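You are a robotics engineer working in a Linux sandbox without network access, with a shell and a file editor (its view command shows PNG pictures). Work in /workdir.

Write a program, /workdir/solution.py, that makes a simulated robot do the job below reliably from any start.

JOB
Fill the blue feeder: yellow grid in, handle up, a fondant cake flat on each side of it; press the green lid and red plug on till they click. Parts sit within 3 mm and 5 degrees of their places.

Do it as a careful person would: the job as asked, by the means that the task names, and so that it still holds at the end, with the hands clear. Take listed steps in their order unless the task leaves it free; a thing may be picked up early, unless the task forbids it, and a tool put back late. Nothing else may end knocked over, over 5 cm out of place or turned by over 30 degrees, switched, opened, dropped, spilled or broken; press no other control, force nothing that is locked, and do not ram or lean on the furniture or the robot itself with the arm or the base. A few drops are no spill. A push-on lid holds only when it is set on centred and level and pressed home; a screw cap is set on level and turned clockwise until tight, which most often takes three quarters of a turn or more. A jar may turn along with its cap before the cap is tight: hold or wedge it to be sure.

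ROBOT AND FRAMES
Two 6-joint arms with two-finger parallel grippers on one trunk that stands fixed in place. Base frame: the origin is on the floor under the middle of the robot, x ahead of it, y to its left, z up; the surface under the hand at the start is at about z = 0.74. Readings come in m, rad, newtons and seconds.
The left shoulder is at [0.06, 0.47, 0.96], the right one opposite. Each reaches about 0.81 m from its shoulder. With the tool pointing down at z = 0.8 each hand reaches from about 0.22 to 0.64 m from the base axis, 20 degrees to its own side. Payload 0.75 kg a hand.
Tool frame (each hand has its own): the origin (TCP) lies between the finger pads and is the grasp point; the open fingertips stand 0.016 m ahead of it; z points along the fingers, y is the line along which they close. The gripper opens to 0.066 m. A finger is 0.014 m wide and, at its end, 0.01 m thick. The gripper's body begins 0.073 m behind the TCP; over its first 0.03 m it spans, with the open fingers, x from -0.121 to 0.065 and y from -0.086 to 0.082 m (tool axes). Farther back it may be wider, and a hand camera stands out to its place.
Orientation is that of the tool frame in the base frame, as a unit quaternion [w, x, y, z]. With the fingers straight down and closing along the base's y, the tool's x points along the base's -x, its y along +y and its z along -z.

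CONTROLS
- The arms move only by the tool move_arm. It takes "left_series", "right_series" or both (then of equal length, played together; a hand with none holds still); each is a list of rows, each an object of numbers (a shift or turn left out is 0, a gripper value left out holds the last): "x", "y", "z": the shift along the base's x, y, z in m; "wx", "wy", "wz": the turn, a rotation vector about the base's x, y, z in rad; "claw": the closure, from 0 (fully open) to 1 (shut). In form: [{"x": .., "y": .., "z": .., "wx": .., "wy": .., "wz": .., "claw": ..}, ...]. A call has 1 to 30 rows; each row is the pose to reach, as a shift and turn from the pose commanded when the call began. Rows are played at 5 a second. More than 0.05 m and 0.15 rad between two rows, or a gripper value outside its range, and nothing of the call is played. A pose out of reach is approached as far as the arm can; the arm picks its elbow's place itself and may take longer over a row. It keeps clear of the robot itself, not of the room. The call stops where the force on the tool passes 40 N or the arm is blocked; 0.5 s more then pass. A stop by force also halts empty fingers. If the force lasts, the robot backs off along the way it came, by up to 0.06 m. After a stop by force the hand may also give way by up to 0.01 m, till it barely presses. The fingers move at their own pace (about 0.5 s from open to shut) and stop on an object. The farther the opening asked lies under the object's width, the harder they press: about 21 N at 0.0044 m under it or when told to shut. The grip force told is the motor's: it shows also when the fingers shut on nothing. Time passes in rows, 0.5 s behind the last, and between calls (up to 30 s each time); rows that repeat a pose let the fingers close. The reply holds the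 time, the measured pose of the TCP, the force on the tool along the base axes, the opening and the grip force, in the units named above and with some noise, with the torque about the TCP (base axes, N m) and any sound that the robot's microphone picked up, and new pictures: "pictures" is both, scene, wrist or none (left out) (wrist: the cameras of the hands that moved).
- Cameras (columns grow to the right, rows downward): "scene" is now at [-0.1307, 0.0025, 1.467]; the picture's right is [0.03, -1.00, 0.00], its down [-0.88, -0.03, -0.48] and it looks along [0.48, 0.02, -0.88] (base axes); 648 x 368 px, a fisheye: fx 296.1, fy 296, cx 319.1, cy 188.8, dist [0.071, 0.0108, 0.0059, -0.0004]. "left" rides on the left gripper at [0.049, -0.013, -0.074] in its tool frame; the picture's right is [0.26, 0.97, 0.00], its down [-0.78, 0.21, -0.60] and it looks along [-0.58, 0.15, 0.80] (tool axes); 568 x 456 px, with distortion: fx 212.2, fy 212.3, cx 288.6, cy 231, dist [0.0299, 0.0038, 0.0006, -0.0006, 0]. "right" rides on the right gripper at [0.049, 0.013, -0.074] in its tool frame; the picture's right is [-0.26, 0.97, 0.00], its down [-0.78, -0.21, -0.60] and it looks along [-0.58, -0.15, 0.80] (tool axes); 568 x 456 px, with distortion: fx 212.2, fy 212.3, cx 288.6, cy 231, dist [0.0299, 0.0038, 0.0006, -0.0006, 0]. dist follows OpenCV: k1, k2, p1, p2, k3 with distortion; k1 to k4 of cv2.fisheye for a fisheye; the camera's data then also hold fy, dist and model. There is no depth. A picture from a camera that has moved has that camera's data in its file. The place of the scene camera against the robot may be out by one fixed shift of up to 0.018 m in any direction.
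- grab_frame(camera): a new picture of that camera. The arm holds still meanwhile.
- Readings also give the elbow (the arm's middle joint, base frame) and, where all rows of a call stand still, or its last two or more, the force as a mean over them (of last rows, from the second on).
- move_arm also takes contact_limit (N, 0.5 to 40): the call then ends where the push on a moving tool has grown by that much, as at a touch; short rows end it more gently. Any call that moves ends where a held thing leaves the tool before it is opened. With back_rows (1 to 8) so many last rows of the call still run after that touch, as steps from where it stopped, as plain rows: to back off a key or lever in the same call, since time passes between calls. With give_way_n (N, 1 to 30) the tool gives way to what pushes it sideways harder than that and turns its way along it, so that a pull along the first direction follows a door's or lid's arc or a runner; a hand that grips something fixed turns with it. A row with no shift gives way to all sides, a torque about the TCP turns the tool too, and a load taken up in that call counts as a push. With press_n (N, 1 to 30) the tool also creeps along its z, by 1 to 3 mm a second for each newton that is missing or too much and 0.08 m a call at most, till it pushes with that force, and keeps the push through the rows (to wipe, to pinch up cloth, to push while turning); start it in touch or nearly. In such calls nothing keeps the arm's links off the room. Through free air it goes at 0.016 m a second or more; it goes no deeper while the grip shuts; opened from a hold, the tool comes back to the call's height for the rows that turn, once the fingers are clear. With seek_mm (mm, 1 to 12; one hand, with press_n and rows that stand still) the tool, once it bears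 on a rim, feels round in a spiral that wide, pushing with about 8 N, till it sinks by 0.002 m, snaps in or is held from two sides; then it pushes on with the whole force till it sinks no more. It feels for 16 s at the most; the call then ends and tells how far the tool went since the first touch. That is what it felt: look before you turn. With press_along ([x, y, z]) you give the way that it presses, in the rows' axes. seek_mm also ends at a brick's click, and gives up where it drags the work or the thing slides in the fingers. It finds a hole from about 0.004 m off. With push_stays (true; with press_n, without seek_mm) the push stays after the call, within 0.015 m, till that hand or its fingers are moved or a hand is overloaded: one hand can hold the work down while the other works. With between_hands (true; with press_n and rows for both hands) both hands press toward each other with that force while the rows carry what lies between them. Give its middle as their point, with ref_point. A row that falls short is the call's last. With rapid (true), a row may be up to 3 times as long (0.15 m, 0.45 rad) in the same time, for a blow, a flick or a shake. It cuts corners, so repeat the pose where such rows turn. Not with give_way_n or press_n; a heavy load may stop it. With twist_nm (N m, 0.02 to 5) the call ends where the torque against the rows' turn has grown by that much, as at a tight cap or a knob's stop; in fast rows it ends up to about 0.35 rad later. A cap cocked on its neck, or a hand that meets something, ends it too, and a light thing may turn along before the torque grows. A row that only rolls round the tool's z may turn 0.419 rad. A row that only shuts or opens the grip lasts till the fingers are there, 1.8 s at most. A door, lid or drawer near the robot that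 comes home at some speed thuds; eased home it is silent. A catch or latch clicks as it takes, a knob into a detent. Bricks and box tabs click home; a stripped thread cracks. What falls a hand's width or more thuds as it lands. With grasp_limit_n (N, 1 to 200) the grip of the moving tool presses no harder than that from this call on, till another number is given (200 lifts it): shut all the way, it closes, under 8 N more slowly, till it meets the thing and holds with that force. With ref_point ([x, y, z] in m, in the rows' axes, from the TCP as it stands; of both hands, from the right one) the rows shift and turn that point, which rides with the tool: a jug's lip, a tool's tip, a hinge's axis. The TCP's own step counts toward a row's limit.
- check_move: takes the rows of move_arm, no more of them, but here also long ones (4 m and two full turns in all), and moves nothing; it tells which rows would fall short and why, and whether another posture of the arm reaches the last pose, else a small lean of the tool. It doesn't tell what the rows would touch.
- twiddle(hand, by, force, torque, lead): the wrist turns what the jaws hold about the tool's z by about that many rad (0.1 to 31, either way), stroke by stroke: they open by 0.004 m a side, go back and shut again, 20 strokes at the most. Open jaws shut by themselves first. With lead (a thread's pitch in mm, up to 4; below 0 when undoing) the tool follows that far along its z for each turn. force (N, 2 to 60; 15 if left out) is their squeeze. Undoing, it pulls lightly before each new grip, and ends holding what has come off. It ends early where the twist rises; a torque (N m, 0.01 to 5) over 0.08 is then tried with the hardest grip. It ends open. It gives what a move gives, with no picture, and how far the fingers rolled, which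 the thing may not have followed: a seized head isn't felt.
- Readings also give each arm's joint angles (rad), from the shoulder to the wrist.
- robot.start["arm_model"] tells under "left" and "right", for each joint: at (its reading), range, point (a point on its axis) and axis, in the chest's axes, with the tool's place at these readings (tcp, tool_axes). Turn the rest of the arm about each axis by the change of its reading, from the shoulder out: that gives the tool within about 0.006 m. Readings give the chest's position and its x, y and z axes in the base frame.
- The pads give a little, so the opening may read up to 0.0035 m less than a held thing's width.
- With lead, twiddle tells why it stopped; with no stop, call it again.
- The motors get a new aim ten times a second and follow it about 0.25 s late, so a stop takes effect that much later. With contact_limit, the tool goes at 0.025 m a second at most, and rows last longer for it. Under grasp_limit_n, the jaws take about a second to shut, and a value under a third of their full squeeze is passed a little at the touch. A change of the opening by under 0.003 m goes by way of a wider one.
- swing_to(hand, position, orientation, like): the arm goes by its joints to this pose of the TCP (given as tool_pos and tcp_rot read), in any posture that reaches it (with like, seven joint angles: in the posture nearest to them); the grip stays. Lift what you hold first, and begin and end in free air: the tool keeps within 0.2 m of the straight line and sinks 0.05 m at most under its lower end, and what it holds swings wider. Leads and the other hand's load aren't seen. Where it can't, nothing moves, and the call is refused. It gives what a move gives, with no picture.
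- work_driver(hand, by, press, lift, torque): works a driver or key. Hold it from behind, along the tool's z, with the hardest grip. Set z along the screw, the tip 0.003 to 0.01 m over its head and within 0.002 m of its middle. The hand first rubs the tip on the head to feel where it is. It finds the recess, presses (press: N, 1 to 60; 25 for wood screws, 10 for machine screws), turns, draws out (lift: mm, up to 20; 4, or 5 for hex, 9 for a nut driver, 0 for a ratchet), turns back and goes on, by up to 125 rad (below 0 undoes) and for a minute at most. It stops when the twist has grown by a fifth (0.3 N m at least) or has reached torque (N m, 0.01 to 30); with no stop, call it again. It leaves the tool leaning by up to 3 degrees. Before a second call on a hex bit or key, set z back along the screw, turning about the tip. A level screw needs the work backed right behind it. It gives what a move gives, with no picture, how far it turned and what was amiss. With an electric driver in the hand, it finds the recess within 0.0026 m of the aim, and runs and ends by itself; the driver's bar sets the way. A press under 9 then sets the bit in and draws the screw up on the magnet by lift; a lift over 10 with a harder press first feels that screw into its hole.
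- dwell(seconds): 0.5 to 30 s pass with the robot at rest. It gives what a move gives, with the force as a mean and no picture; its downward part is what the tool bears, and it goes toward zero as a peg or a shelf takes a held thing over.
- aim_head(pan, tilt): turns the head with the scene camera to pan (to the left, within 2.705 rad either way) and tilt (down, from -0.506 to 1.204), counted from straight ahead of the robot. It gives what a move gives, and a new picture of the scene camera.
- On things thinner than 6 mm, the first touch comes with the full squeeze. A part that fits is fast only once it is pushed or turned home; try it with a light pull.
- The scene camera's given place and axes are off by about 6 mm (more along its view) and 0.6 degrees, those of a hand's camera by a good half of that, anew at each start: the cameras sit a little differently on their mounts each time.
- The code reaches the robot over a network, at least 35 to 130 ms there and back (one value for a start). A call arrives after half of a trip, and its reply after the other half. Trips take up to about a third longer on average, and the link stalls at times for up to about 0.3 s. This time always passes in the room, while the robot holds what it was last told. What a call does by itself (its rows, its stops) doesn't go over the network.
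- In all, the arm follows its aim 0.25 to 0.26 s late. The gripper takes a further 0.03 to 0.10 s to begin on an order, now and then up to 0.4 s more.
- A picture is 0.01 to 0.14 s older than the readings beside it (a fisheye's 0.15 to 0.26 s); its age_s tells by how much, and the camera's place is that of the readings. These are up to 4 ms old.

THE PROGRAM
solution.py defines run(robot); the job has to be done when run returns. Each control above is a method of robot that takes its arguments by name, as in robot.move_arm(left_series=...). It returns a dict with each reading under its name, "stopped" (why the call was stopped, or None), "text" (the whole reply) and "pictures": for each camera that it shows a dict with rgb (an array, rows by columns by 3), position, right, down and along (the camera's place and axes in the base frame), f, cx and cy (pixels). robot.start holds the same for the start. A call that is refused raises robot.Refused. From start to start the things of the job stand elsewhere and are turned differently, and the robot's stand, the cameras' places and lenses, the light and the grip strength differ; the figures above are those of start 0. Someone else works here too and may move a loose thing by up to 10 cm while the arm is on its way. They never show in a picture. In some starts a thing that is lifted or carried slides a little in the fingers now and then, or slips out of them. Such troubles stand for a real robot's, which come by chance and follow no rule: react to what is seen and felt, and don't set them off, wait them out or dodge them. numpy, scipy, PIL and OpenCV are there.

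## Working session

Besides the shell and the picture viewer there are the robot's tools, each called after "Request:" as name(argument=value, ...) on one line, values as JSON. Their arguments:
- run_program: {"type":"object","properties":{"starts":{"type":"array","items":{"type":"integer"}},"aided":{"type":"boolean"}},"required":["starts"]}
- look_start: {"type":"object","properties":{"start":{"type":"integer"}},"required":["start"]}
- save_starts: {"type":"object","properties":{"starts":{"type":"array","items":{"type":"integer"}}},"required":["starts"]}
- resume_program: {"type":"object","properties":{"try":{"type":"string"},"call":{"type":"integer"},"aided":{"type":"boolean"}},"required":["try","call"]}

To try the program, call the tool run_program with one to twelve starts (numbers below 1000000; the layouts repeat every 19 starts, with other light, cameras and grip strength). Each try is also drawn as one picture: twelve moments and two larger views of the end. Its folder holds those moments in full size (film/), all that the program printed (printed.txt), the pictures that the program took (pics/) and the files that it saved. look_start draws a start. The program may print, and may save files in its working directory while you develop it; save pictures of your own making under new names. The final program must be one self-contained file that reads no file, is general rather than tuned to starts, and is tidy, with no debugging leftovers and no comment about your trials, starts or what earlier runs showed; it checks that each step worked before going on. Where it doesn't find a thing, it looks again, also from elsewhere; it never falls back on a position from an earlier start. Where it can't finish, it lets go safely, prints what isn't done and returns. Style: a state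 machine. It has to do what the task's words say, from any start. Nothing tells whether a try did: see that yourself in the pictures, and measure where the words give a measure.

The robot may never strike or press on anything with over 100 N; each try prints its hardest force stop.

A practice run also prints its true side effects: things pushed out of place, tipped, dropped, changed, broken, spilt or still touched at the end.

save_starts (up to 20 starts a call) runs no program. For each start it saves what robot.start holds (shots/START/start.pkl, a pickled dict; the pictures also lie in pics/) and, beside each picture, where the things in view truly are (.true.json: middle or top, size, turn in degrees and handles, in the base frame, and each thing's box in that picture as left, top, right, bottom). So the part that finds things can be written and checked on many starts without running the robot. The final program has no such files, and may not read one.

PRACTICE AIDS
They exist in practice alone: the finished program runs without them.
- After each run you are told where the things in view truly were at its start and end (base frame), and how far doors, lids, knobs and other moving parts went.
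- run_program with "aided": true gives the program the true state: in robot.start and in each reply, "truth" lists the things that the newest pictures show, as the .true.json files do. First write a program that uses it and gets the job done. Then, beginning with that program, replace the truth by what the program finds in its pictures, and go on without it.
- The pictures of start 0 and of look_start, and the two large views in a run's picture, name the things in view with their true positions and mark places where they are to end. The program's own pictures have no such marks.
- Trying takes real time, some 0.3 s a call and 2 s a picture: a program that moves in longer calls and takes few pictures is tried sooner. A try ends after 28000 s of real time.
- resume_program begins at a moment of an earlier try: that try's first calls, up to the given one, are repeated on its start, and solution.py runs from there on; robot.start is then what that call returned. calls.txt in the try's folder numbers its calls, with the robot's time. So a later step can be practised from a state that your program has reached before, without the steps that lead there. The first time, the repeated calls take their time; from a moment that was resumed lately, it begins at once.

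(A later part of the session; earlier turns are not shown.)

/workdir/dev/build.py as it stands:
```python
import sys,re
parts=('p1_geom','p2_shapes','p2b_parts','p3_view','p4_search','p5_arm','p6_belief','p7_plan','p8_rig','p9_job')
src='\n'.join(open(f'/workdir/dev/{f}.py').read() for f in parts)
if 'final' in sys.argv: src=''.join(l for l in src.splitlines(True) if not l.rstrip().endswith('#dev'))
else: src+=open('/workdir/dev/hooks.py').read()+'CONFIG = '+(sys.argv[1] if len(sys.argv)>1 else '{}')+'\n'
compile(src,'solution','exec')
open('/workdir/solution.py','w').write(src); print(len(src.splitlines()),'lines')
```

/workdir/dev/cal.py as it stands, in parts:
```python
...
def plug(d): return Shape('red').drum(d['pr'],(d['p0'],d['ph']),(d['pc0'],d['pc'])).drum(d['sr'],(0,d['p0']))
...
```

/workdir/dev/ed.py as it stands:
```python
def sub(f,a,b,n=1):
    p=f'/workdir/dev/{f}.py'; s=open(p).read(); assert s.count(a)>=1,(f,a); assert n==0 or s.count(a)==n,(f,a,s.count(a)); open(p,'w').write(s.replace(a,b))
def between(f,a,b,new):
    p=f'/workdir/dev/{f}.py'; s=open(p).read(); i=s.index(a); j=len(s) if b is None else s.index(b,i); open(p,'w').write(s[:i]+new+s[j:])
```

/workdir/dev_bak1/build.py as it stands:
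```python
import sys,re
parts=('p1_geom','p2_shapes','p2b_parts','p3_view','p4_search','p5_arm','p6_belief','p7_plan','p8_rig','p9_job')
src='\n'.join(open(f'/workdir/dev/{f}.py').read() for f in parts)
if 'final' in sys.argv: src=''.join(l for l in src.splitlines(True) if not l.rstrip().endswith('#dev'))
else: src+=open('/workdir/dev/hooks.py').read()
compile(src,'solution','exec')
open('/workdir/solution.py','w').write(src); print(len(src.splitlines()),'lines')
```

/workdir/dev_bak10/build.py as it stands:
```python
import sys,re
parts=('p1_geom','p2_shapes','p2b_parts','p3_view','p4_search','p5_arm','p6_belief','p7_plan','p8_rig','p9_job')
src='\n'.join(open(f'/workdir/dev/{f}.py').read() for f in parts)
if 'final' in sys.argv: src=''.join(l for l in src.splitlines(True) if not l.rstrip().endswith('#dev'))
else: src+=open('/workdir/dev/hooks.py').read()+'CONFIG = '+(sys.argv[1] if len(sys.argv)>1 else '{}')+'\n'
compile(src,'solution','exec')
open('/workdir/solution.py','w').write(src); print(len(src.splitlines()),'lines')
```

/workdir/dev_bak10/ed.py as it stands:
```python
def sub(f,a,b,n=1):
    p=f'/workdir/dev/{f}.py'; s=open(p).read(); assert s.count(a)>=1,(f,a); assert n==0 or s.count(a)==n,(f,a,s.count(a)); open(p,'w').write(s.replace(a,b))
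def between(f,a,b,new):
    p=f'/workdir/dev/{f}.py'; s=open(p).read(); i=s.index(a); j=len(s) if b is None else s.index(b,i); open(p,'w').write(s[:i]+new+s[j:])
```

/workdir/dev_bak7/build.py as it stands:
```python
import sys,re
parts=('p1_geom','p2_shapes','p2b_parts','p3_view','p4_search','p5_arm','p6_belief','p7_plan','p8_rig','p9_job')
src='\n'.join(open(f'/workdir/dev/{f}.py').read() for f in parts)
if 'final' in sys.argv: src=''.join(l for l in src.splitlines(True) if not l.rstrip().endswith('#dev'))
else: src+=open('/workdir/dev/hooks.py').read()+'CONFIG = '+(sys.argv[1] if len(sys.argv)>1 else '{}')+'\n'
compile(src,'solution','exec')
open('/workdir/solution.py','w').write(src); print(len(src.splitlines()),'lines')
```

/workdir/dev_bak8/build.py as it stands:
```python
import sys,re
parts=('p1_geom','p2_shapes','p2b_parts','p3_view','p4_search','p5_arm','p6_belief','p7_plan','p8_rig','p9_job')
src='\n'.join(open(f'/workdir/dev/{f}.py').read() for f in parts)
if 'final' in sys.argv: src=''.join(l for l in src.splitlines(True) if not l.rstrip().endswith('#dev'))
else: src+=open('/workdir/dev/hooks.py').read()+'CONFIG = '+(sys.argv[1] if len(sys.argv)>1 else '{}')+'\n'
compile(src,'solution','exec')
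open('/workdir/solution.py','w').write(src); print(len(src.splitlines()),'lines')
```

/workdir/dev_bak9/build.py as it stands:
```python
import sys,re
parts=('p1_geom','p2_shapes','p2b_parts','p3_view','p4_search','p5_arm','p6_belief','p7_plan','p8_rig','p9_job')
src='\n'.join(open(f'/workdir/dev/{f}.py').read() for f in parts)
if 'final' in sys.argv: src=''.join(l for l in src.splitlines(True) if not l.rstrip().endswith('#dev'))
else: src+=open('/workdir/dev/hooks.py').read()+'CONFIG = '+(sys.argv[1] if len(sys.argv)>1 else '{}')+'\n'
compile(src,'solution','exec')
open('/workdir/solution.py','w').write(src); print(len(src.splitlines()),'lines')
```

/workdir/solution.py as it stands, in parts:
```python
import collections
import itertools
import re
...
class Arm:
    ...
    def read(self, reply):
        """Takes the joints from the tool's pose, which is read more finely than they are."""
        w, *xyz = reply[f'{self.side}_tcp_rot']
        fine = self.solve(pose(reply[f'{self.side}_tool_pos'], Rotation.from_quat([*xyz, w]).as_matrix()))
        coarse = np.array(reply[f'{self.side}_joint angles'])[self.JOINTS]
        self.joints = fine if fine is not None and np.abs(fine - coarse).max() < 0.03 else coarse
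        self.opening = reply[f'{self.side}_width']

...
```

```bash
cd /workdir; cat > /tmp/e.py <<'E'
exec(open('/workdir/dev/ed.py').read())
sub('p1_geom','import collections\n','''"""Fills the fondant feeder: the grid, a cake on each side of its handle, the lid and the plug.

The parts are found by colour and measured by fitting their edges to the pictures. One estimate joins these
sightings and so also makes up for the errors of the arms' readings. One hand works while the other looks on.
The class Job, at the end, is the state machine.
"""
import collections
''')
sub('build',"compile(src,","src=re.sub(r'\\n{4,}','\\n\\n\\n',src); src=re.sub(r'([^\\n])\\n\\n(# -{20})',r'\\1\\n\\n\\n\\2',src)\ncompile(src,")
E
python3 /tmp/e.py; python3 dev/build.py final; grep -n -B3 -A2 "^# -----" solution.py | head -80; cp solution.py my/final_a.py
```

```text
2036 lines
18-UP = np.array([0.0, 0.0, 1.0])
19-
20-
21:# ------------------------------------------------------------------ poses
22-
23-def turn(vector):
--
107-    return np.diag(np.r_[np.broadcast_to(shift, 3) * MM, np.broadcast_to(angle, 3) * DEG] ** 2)
108-
109-
110:# ------------------------------------------------------------------ shapes
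111-
112-class Shape:
--
248-}
249-
250-
251:# ------------------------------------------------------------------ pictures
252-
253-def ramp(value, low, high):
--
494-    return Sighting(place, information, pull, int(matched.sum()), support)
495-
496-
497:# ------------------------------------------------------------------ searching the table
498-
499-CELL = 2.5 * MM
--
545-    return places
546-
547-
548:# ------------------------------------------------------------------ arms
549-
550-SIDES = ('left', 'right')
--
662-        return wrapped(self.rest + change)
663-
664-
665:# ------------------------------------------------------------------ belief
666-
667-def leans(angles, directions):
--
1005-        return merit
1006-
1007-
1008:# ------------------------------------------------------------------ planning
1009-
1010-Step = collections.namedtuple('Step', 'part host seats round grip_height grip_width entry drop tolerance')
--
1279-        return None
1280-
1281-
1282:# ------------------------------------------------------------------ moving and looking
1283-
1284-class Trouble(Exception):
--
1482-        return unseen
1483-
1484-
1485:# ------------------------------------------------------------------ the job
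1486-
1487-HEAD_AIMS = ((0.05, 0.95), (0.5, 0.85), (-0.4, 0.85))
```

Request:
run_program(starts=[1000,1001,1002,1003,1004,1005,1006,1007,1008,1009], aided=false)

```text
start 1000: the program ran to its end; ended at 460 s after 239 calls; force stops 0; side effects: none; picture: runs/045_start1000/film.png
truly, at the start (base frame, m): fondant feeder middle [0.323, 0.057, 0.767], turned -89.0 degrees; bee grid middle [0.417, 0.205, 0.762], turned -98.0 degrees; fondant cake middle [0.354, 0.397, 0.759], turned 102.0 degrees; fondant cake middle [0.467, 0.342, 0.759], turned 99.0 degrees; feeder lid middle [0.33, -0.103, 0.754], turned -85.0 degrees; vent plug middle [0.275, -0.202, 0.751], turned -88.0 degrees; silicone spatula middle [0.56, 0.36, 0.746], turned -86.0 degrees; marker pen middle [0.53, 0.13, 0.749], turned -82.0 degrees; kitchen scale middle [0.34, -0.335, 0.749], turned -90.0 degrees; opened carton left flap middle [0.818, 0.181, 0.989], turned to -0.0 degrees (shut 0.0, open 150.0); wire bow middle [0.548, 0.7, 0.75], turned -90.0 degrees; opened carton front flap middle [0.788, 0.117, 0.985], turned to -0.0 degrees (shut 0.0, open 150.0)
truly, at the end (base frame, m): fondant feeder middle [0.323, 0.056, 0.767], turned -89.0 degrees; feeder lid middle [0.323, 0.056, 0.8], turned 91.0 degrees; vent plug middle [0.323, 0.056, 0.817], turned 164.0 degrees; kitchen scale tare button middle [0.264, -0.39, 0.759], slid to -0.0 (shut 0.0, open 0.002); wire bow middle [0.548, 0.7, 0.75], turned -90.0 degrees; kitchen scale middle [0.34, -0.335, 0.749], turned -90.0 degrees; silicone spatula middle [0.56, 0.36, 0.746], turned -86.0 degrees
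truly, parts that move: opened carton left flap turns from 0 (shut) to 150 (open) degrees: -0 at the start, -0 to -0 on the way, -0 at the end; opened carton front flap turns from 0 (shut) to 150 (open) degrees: -0 at the start, -0 to -0 on the way, -0 at the end; kitchen scale tare button slides from 0 (shut) to 2 (open) mm: -0 at the start, -0 to -0 on the way, -0 at the end
The feeder is filled and shut.

start 1001: the program ran to its end; ended at 517 s after 279 calls; force stops 0; side effects: none; picture: runs/045_start1001/film.png
truly, at the start (base frame, m): fondant feeder middle [0.368, 0.04, 0.767], turned -88.0 degrees; bee grid middle [0.341, 0.222, 0.762], turned -165.0 degrees; fondant cake middle [0.448, 0.455, 0.759], turned 151.0 degrees; fondant cake middle [0.482, 0.236, 0.759], turned 43.0 degrees; feeder lid middle [0.382, -0.099, 0.754], turned -92.0 degrees; vent plug middle [0.325, -0.206, 0.751], turned -53.0 degrees; silicone spatula middle [0.61, 0.36, 0.746], turned -86.0 degrees; kitchen scale middle [0.39, -0.335, 0.749], turned -90.0 degrees; marker pen middle [0.58, 0.13, 0.749], turned -82.0 degrees
truly, at the end (base frame, m): fondant feeder middle [0.367, 0.04, 0.767], turned -88.0 degrees; feeder lid middle [0.367, 0.04, 0.8], turned 92.0 degrees; vent plug middle [0.367, 0.04, 0.817], turned -178.0 degrees; kitchen scale tare button middle [0.314, -0.39, 0.759], slid to -0.0 (shut 0.0, open 0.002); kitchen scale middle [0.39, -0.335, 0.749], turned -90.0 degrees; wire bow middle [0.598, 0.7, 0.75], turned -90.0 degrees; silicone spatula middle [0.61, 0.36, 0.746], turned -86.0 degrees
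truly, parts that move: kitchen scale tare button slides from 0 (shut) to 2 (open) mm: -0 at the start, -0 to -0 on the way, -0 at the end; opened carton front flap turns from 0 (shut) to 150 (open) degrees: -0 at the start, -0 to -0 on the way, -0 at the end; opened carton left flap turns from 0 (shut) to 150 (open) degrees: -0 at the start, -0 to -0 on the way, -0 at the end
The feeder is filled and shut.

start 1002: the program ran to its end; ended at 459 s after 249 calls; force stops 0; side effects: none; picture: runs/045_start1002/film.png
truly, at the start (base frame, m): fondant feeder middle [0.432, 0.051, 0.767], turned -95.0 degrees; bee grid middle [0.467, 0.206, 0.762], turned 96.0 degrees; fondant cake middle [0.413, 0.383, 0.759], turned 142.0 degrees; fondant cake middle [0.545, 0.383, 0.759], turned 124.0 degrees; feeder lid middle [0.457, -0.096, 0.754], turned -92.0 degrees; vent plug middle [0.369, -0.213, 0.751], turned -159.0 degrees; silicone spatula middle [0.66, 0.36, 0.746], turned -86.0 degrees; kitchen scale middle [0.44, -0.335, 0.749], turned -90.0 degrees; marker pen middle [0.63, 0.13, 0.749], turned -82.0 degrees; kitchen scale tare button middle [0.364, -0.39, 0.759], slid to -0.0 (shut 0.0, open 0.002)
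truly, at the end (base frame, m): fondant feeder middle [0.429, 0.05, 0.767], turned -95.0 degrees; feeder lid middle [0.429, 0.05, 0.8], turned -95.0 degrees; vent plug middle [0.429, 0.05, 0.817], turned 65.0 degrees; kitchen scale tare button middle [0.364, -0.39, 0.759], slid to -0.0 (shut 0.0, open 0.002); kitchen scale middle [0.44, -0.335, 0.749], turned -90.0 degrees; wire bow middle [0.648, 0.7, 0.75], turned -90.0 degrees
truly, parts that move: kitchen scale tare button slides from 0 (shut) to 2 (open) mm: -0 at the start, -0 to -0 on the way, -0 at the end; opened carton front flap turns from 0 (shut) to 150 (open) degrees: -0 at the start, -0 to -0 on the way, -0 at the end
approach: the grid isn't where it was
The feeder is filled and shut.

start 1003: the program ran to its end; ended at 460 s after 241 calls; force stops 0; side effects: none; picture: runs/045_start1003/film.png
truly, at the start (base frame, m): fondant feeder middle [0.377, -0.095, 0.767], turned -101.0 degrees; bee grid middle [0.439, 0.058, 0.762], turned -99.0 degrees; fondant cake middle [0.309, 0.18, 0.759], turned -70.0 degrees; fondant cake middle [0.486, 0.186, 0.759], turned -43.0 degrees; feeder lid middle [0.364, -0.249, 0.754], turned -87.0 degrees; vent plug middle [0.367, -0.351, 0.751], turned 56.0 degrees; kitchen scale middle [0.39, -0.485, 0.749], turned -90.0 degrees; marker pen middle [0.58, -0.02, 0.749], turned -82.0 degrees; kitchen scale tare button middle [0.314, -0.54, 0.759], slid to -0.0 (shut 0.0, open 0.002); top wax paper sheet middle [0.664, -0.343, 0.741]; middle wax paper sheet middle [0.663, -0.345, 0.741]; bottom wax paper sheet middle [0.662, -0.347, 0.74]
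truly, at the end (base frame, m): fondant feeder middle [0.375, -0.097, 0.767], turned -100.0 degrees; feeder lid middle [0.375, -0.097, 0.8], turned -100.0 degrees; vent plug middle [0.375, -0.097, 0.817], turned 136.0 degrees; kitchen scale tare button middle [0.314, -0.54, 0.759], slid to -0.0 (shut 0.0, open 0.002); kitchen scale middle [0.39, -0.485, 0.749], turned -90.0 degrees; wire bow middle [0.598, 0.55, 0.75], turned -90.0 degrees; bottom wax paper sheet middle [0.662, -0.347, 0.74]; middle wax paper sheet middle [0.663, -0.345, 0.741]; top wax paper sheet middle [0.664, -0.343, 0.741]
truly, parts that move: kitchen scale tare button slides from 0 (shut) to 2 (open) mm: -0 at the start, -0 to -0 on the way, -0 at the end; opened carton front flap turns from 0 (shut) to 150 (open) degrees: -0 at the start, -0 to -0 on the way, -0 at the end; opened carton left flap turns from 0 (shut) to 150 (open) degrees: -0 at the start, -0 to -0 on the way, -0 at the end
approach: the first cake isn't where it was
The feeder is filled and shut.

start 1004: the program ran to its end; ended at 433 s after 251 calls; force stops 0; side effects: none; picture: runs/045_start1004/film.png
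truly, at the start (base frame, m): fondant feeder middle [0.471, 0.065, 0.767], turned -72.0 degrees; bee grid middle [0.416, 0.218, 0.762], turned -90.0 degrees; fondant cake middle [0.412, 0.389, 0.759], turned -153.0 degrees; fondant cake middle [0.531, 0.343, 0.759], turned -105.0 degrees; feeder lid middle [0.459, -0.095, 0.754], turned -86.0 degrees; vent plug middle [0.485, -0.204, 0.751], turned -117.0 degrees; kitchen scale middle [0.44, -0.335, 0.749], turned -90.0 degrees; kitchen scale tare button middle [0.364, -0.39, 0.759], slid to -0.0 (shut 0.0, open 0.002); marker pen middle [0.63, 0.13, 0.749], turned -82.0 degrees; silicone spatula middle [0.66, 0.36, 0.746], turned -86.0 degrees
truly, at the end (base frame, m): fondant feeder middle [0.47, 0.064, 0.767], turned -72.0 degrees; feeder lid middle [0.47, 0.064, 0.8], turned -72.0 degrees; vent plug middle [0.47, 0.064, 0.817], turned 11.0 degrees; kitchen scale tare button middle [0.364, -0.39, 0.759], slid to -0.0 (shut 0.0, open 0.002); kitchen scale middle [0.44, -0.335, 0.749], turned -90.0 degrees; wire bow middle [0.648, 0.7, 0.75], turned -90.0 degrees
truly, parts that move: kitchen scale tare button slides from 0 (shut) to 2 (open) mm: -0 at the start, -0 to -0 on the way, -0 at the end; opened carton front flap turns from 0 (shut) to 150 (open) degrees: -0 at the start, -0 to -0 on the way, -0 at the end; opened carton left flap turns from 0 (shut) to 150 (open) degrees: -0 at the start, -0 to -0 on the way, -0 at the end
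The feeder is filled and shut.

start 1005: the program ran to its end; ended at 423 s after 226 calls; force stops 0; side effects: none; picture: runs/045_start1005/film.png
truly, at the start (base frame, m): fondant feeder middle [0.383, -0.04, 0.767], turned -85.0 degrees; bee grid middle [0.378, 0.121, 0.762], turned 30.0 degrees; fondant cake middle [0.346, 0.316, 0.759], turned 17.0 degrees; fondant cake middle [0.48, 0.284, 0.759], turned 124.0 degrees; feeder lid middle [0.384, -0.228, 0.754], turned -105.0 degrees; vent plug middle [0.529, -0.085, 0.751], turned 105.0 degrees; marker pen middle [0.58, 0.03, 0.749], turned -82.0 degrees; kitchen scale middle [0.39, -0.435, 0.749], turned -90.0 degrees; silicone spatula middle [0.61, 0.26, 0.746], turned -86.0 degrees
truly, at the end (base frame, m): fondant feeder middle [0.383, -0.042, 0.767], turned -84.0 degrees; feeder lid middle [0.383, -0.042, 0.8], turned -84.0 degrees; vent plug middle [0.383, -0.042, 0.817], turned -159.0 degrees; kitchen scale tare button middle [0.314, -0.49, 0.759], slid to -0.0 (shut 0.0, open 0.002); kitchen scale middle [0.39, -0.435, 0.749], turned -90.0 degrees; wire bow middle [0.598, 0.6, 0.75], turned -90.0 degrees
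truly, parts that move: kitchen scale tare button slides from 0 (shut) to 2 (open) mm: -0 at the start, -0 to -0 on the way, -0 at the end; opened carton front flap turns from 0 (shut) to 150 (open) degrees: -0 at the start, -0 to -0 on the way, -0 at the end; opened carton left flap turns from 0 (shut) to 150 (open) degrees: -0 at the start, -0 to -0 on the way, -0 at the end; opened carton right flap turns from 0 (shut) to 150 (open) degrees: -0 at the start, -0 to -0 on the way, -0 at the end
The feeder is filled and shut.

start 1006: the program ran to its end; ended at 610 s after 349 calls; force stops 0; side effects: none; picture: runs/045_start1006/film.png
truly, at the start (base frame, m): fondant feeder middle [0.527, 0.041, 0.767], turned -91.0 degrees; bee grid middle [0.537, 0.226, 0.762], turned 178.0 degrees; fondant cake middle [0.406, 0.268, 0.759], turned -109.0 degrees; fondant cake middle [0.549, 0.363, 0.759], turned 85.0 degrees; feeder lid middle [0.482, -0.099, 0.754], turned -92.0 degrees; vent plug middle [0.473, -0.208, 0.751], turned 14.0 degrees; kitchen scale middle [0.49, -0.335, 0.749], turned -90.0 degrees; kitchen scale tare button middle [0.414, -0.39, 0.759], slid to -0.0 (shut 0.0, open 0.002)
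truly, at the end (base frame, m): fondant feeder middle [0.526, 0.038, 0.767], turned -91.0 degrees; feeder lid middle [0.526, 0.038, 0.8], turned -91.0 degrees; vent plug middle [0.526, 0.038, 0.817], turned 142.0 degrees; kitchen scale middle [0.49, -0.335, 0.749], turned -90.0 degrees; wire bow middle [0.698, 0.7, 0.75], turned -90.0 degrees
truly, parts that move: kitchen scale tare button slides from 0 (shut) to 2 (open) mm: -0 at the start, -0 to -0 on the way, -0 at the end; opened carton front flap turns from 0 (shut) to 150 (open) degrees: -0 at the start, -0 to -0 on the way, -0 at the end; opened carton left flap turns from 0 (shut) to 150 (open) degrees: -0 at the start, -0 to -0 on the way, -0 at the end
approach: the grid isn't where it was
Not done: the second cake lies off its place

start 1007: the program ran to its end; ended at 470 s after 250 calls; force stops 0; side effects: none; picture: runs/045_start1007/film.png
truly, at the start (base frame, m): fondant feeder middle [0.34, 0.064, 0.767], turned -94.0 degrees; bee grid middle [0.319, 0.212, 0.762], turned -97.0 degrees; fondant cake middle [0.406, 0.47, 0.759], turned 162.0 degrees; fondant cake middle [0.329, 0.319, 0.759], turned 171.0 degrees; feeder lid middle [0.335, -0.087, 0.754], turned -100.0 degrees; vent plug middle [0.354, -0.201, 0.751], turned 70.0 degrees; marker pen middle [0.53, 0.13, 0.749], turned -82.0 degrees; silicone spatula middle [0.56, 0.36, 0.746], turned -86.0 degrees; top wax paper sheet middle [0.614, -0.193, 0.741]; middle wax paper sheet middle [0.613, -0.195, 0.741]; bottom wax paper sheet middle [0.612, -0.197, 0.74]; kitchen scale middle [0.34, -0.335, 0.749], turned -90.0 degrees; opened carton front flap middle [0.788, 0.117, 0.985], turned to -0.0 degrees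 (shut 0.0, open 150.0); kitchen scale tare button middle [0.264, -0.39, 0.759], slid to -0.0 (shut 0.0, open 0.002)
truly, at the end (base frame, m): fondant feeder middle [0.339, 0.063, 0.767], turned -94.0 degrees; feeder lid middle [0.339, 0.063, 0.8], turned -95.0 degrees; vent plug middle [0.339, 0.063, 0.817], turned -124.0 degrees; kitchen scale tare button middle [0.264, -0.39, 0.759], slid to -0.0 (shut 0.0, open 0.002); wire bow middle [0.548, 0.7, 0.75], turned -90.0 degrees; kitchen scale middle [0.34, -0.335, 0.749], turned -90.0 degrees; silicone spatula middle [0.56, 0.36, 0.746], turned -86.0 degrees
truly, parts that move: opened carton front flap turns from 0 (shut) to 150 (open) degrees: -0 at the start, -0 to -0 on the way, -0 at the end; kitchen scale tare button slides from 0 (shut) to 2 (open) mm: -0 at the start, -0 to -0 on the way, -0 at the end
The feeder is filled and shut.

start 1008: the program ran to its end; ended at 442 s after 245 calls; force stops 0; side effects: none; picture: runs/045_start1008/film.png
truly, at the start (base frame, m): fondant feeder middle [0.481, 0.055, 0.767], turned -95.0 degrees; bee grid middle [0.448, 0.248, 0.762], turned -108.0 degrees; fondant cake middle [0.39, 0.396, 0.759], turned -61.0 degrees; fondant cake middle [0.543, 0.419, 0.759], turned 89.0 degrees; feeder lid middle [0.476, -0.091, 0.754], turned -88.0 degrees; vent plug middle [0.394, -0.201, 0.751], turned -49.0 degrees; kitchen scale middle [0.44, -0.335, 0.749], turned -90.0 degrees; kitchen scale tare button middle [0.364, -0.39, 0.759], slid to -0.0 (shut 0.0, open 0.002); marker pen middle [0.63, 0.13, 0.749], turned -82.0 degrees
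truly, at the end (base frame, m): fondant feeder middle [0.479, 0.055, 0.767], turned -94.0 degrees; feeder lid middle [0.479, 0.055, 0.8], turned -94.0 degrees; vent plug middle [0.479, 0.055, 0.817], turned 178.0 degrees; kitchen scale tare button middle [0.364, -0.39, 0.759], slid to -0.0 (shut 0.0, open 0.002); kitchen scale middle [0.44, -0.335, 0.749], turned -90.0 degrees; wire bow middle [0.648, 0.7, 0.75], turned -90.0 degrees; silicone spatula middle [0.66, 0.36, 0.746], turned -86.0 degrees
truly, parts that move: kitchen scale tare button slides from 0 (shut) to 2 (open) mm: -0 at the start, -0 to -0 on the way, -0 at the end; opened carton front flap turns from 0 (shut) to 150 (open) degrees: -0 at the start, -0 to -0 on the way, -0 at the end; opened carton left flap turns from 0 (shut) to 150 (open) degrees: -0 at the start, -0 to -0 on the way, -0 at the end
The feeder is filled and shut.

start 1009: the program ran to its end; ended at 484 s after 262 calls; force stops 0; side effects: none; picture: runs/045_start1009/film.png
truly, at the start (base frame, m): fondant feeder middle [0.5, -0.001, 0.767], turned -91.0 degrees; bee grid middle [0.572, 0.157, 0.762], turned -96.0 degrees; fondant cake middle [0.409, 0.276, 0.759], turned -93.0 degrees; fondant cake middle [0.62, 0.396, 0.759], turned -77.0 degrees; feeder lid middle [0.485, -0.141, 0.754], turned -91.0 degrees; vent plug middle [0.613, -0.123, 0.751], turned 53.0 degrees; silicone spatula middle [0.71, 0.31, 0.746], turned -86.0 degrees; marker pen middle [0.68, 0.08, 0.749], turned -82.0 degrees; kitchen scale middle [0.49, -0.385, 0.749], turned -90.0 degrees; kitchen scale tare button middle [0.414, -0.44, 0.759], slid to -0.0 (shut 0.0, open 0.002)
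truly, at the end (base frame, m): fondant feeder middle [0.5, -0.002, 0.767], turned -91.0 degrees; feeder lid middle [0.5, -0.002, 0.8], turned -91.0 degrees; vent plug middle [0.5, -0.002, 0.817], turned 61.0 degrees; kitchen scale tare button middle [0.414, -0.44, 0.759], slid to -0.0 (shut 0.0, open 0.002); kitchen scale middle [0.49, -0.385, 0.749], turned -90.0 degrees; wire bow middle [0.698, 0.65, 0.75], turned -90.0 degrees
truly, parts that move: kitchen scale tare button slides from 0 (shut) to 2 (open) mm: -0 at the start, -0 to -0 on the way, -0 at the end; opened carton front flap turns from 0 (shut) to 150 (open) degrees: -0 at the start, -0 to -0 on the way, -0 at the end; opened carton left flap turns from 0 (shut) to 150 (open) degrees: -0 at the start, -0 to -0 on the way, -0 at the end
approach: the grid isn't where it was
align: stopped in row 2 (left hand): the held thing left the tool; the commanded pose is now the measured one
The feeder is filled and shut.
```

View /workdir/runs/045_start1006/film.png

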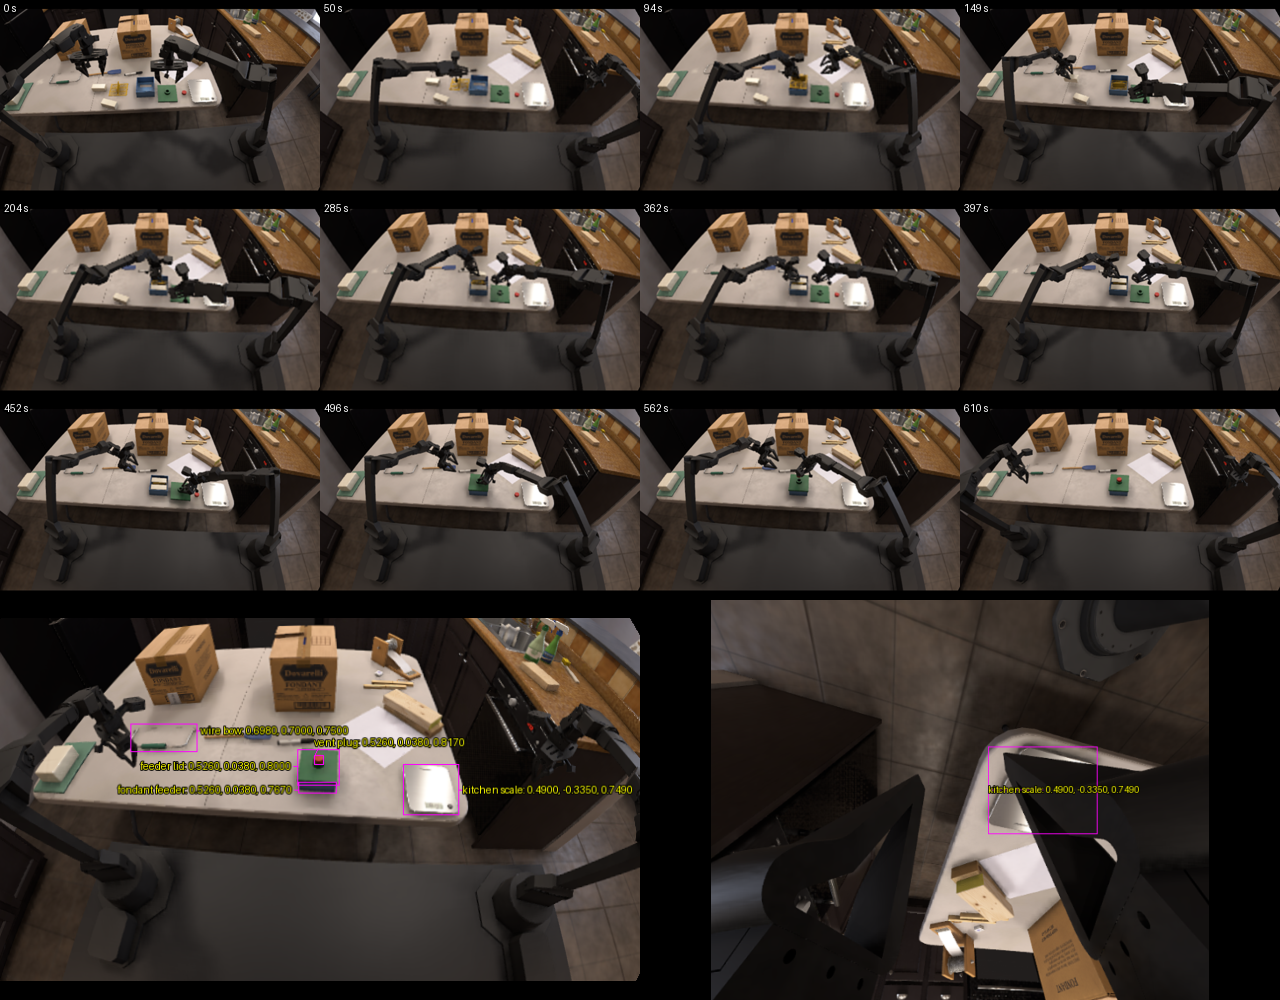

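```bash
cd /workdir; ls runs/045_start1006; ls runs/045_start1006/pics | wc -l; ls runs/045_start1006/pics | tail -8; sed -n '1,5p;150,160p' runs/045_start1006/calls.txt | cut -c1-250; python3 dev/build.py "{}"
```

```text
calls.txt
film
film.png
pics
printed.txt
solution.py
296
366_scene.json
366_scene.png
371_left.json
371_left.png
371_right.json
371_right.png
371_scene.json
371_scene.png
1 6.8 s move_arm
2 13.6 s move_arm
3 14.6 s move_arm
4 15.8 s aim_head
5 25.5 s move_arm
150 287.3 s move_arm
151 289.1 s move_arm
152 289.9 s move_arm
153 293.4 s move_arm
154 294.2 s move_arm
155 295.1 s move_arm
156 296.0 s move_arm
157 298.5 s move_arm
158 299.3 s move_arm
159 300.2 s move_arm
160 301.1 s move_arm
2197 lines
```

Request:
run_program(starts=[1006], aided=true)

```text
start 1006: the program ran to its end; ended at 518 s after 274 calls; force stops 0; side effects: none; picture: runs/046_start1006/film.png
truly, at the start (base frame, m): fondant feeder middle [0.527, 0.041, 0.767], turned -91.0 degrees; bee grid middle [0.537, 0.226, 0.762], turned 178.0 degrees; fondant cake middle [0.406, 0.268, 0.759], turned -109.0 degrees; fondant cake middle [0.549, 0.363, 0.759], turned 85.0 degrees; feeder lid middle [0.482, -0.099, 0.754], turned -92.0 degrees; vent plug middle [0.473, -0.208, 0.751], turned 14.0 degrees; kitchen scale middle [0.49, -0.335, 0.749], turned -90.0 degrees; kitchen scale tare button middle [0.414, -0.39, 0.759], slid to -0.0 (shut 0.0, open 0.002)
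truly, at the end (base frame, m): fondant feeder middle [0.527, 0.041, 0.767], turned -91.0 degrees; feeder lid middle [0.527, 0.041, 0.8], turned -90.0 degrees; vent plug middle [0.527, 0.041, 0.817], turned 124.0 degrees; kitchen scale middle [0.49, -0.335, 0.749], turned -90.0 degrees; wire bow middle [0.698, 0.7, 0.75], turned -90.0 degrees
truly, parts that move: kitchen scale tare button slides from 0 (shut) to 2 (open) mm: -0 at the start, -0 to -0 on the way, -0 at the end; opened carton front flap turns from 0 (shut) to 150 (open) degrees: -0 at the start, -0 to -0 on the way, -0 at the end; opened carton left flap turns from 0 (shut) to 150 (open) degrees: -0 at the start, -0 to -0 on the way, -0 at the end
The feeder is filled and shut.
t 517.8  grid [0.6 0.6 0.5 -0.1 -0.0 0.0] TRUE 1.0 1.0 z767 yaw0 feeder [527, 40, 767];  first cake [1.1 0.1 -0.4 0.1 0.1 0.3] TRUE 2.0 0.5 z766 yaw0 feeder [527, 40, 767];  second cake [2.0 0.7 -0.2 -0.0 -0.0 0.2] TRUE 2.0 1.5 z766 yaw-0 feeder [527, 40, 767];  second cake [1.5 0.8 -0.1 -0.0 -0.0 0.2] TRUE 2.0 1.5 z766 yaw0 feeder [527, 40, 767];  second cake [1.3 0.4 -0.2 -0.1 -0.0 0.3] TRUE 1.0 0.5 z766 yaw0 feeder [527, 40, 767];  review [] [0.8 -0.3 -0.7 -0.0 0.0 0.4] 0.64;  lid [0.7 0.1 0.6 0.1 -0.4 0.2] TRUE 0.0 0.0 z800 yaw1 feeder [526, 40, 767];  plug [0.2 0.1 -1.0 0.1 -0.2 -0.0] TRUE 0.0 0.0 z817 yaw34 feeder [527, 41, 800]
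```

```bash
cd /workdir; ls; ls dev; wc -l dev/p*.py; ls runs | tail -20
```

```text
dev
dev_bak1
dev_bak10
dev_bak2
dev_bak3
dev_bak4
dev_bak5
dev_bak6
dev_bak7
dev_bak8
dev_bak9
my
pics
runs
shots
solution.py
start0
build.py
cal.py
calls.py
ed.py
fin.py
hooks.py
jt.py
kin0.py
lib.py
mont.py
ov.py
ov2.py
ov3.py
p1_geom.py
p2_shapes.py
p2b_parts.py
p3_view.py
p4_search.py
p5_arm.py
p6_belief.py
p7_plan.py
p8_rig.py
p9_job.py
q.py
rp.py
rp2.py
t1.py
t10.py
t11.py
t12.py
t13.py
t14.py
t15.py
t16.py
t17.py
t18.py
t19.py
t2.py
t20.py
t21.py
t22.py
t23.py
t24.py
t25.py
t26.py
t27.py
t28.py
t29.py
t3.py
t30.py
t31.py
t32.py
t33.py
t34.py
t4.py
t5.py
t6.py
t7.py
t8.py
t9.py
tr.sh
x1.py
x2.py
x3.py
x4.py
xlib.py
   108 dev/p1_geom.py
   107 dev/p2_shapes.py
    34 dev/p2b_parts.py
   246 dev/p3_view.py
    51 dev/p4_search.py
   117 dev/p5_arm.py
   346 dev/p6_belief.py
   273 dev/p7_plan.py
   208 dev/p8_rig.py
   570 dev/p9_job.py
  2060 total
043_start220
043_start221
043_start222
043_start223
043_start224
044_start225
044_start226
044_start228
044_start229
045_start1000
045_start1001
045_start1002
045_start1003
045_start1004
045_start1005
045_start1006
045_start1007
045_start1008
045_start1009
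046_start1006
```

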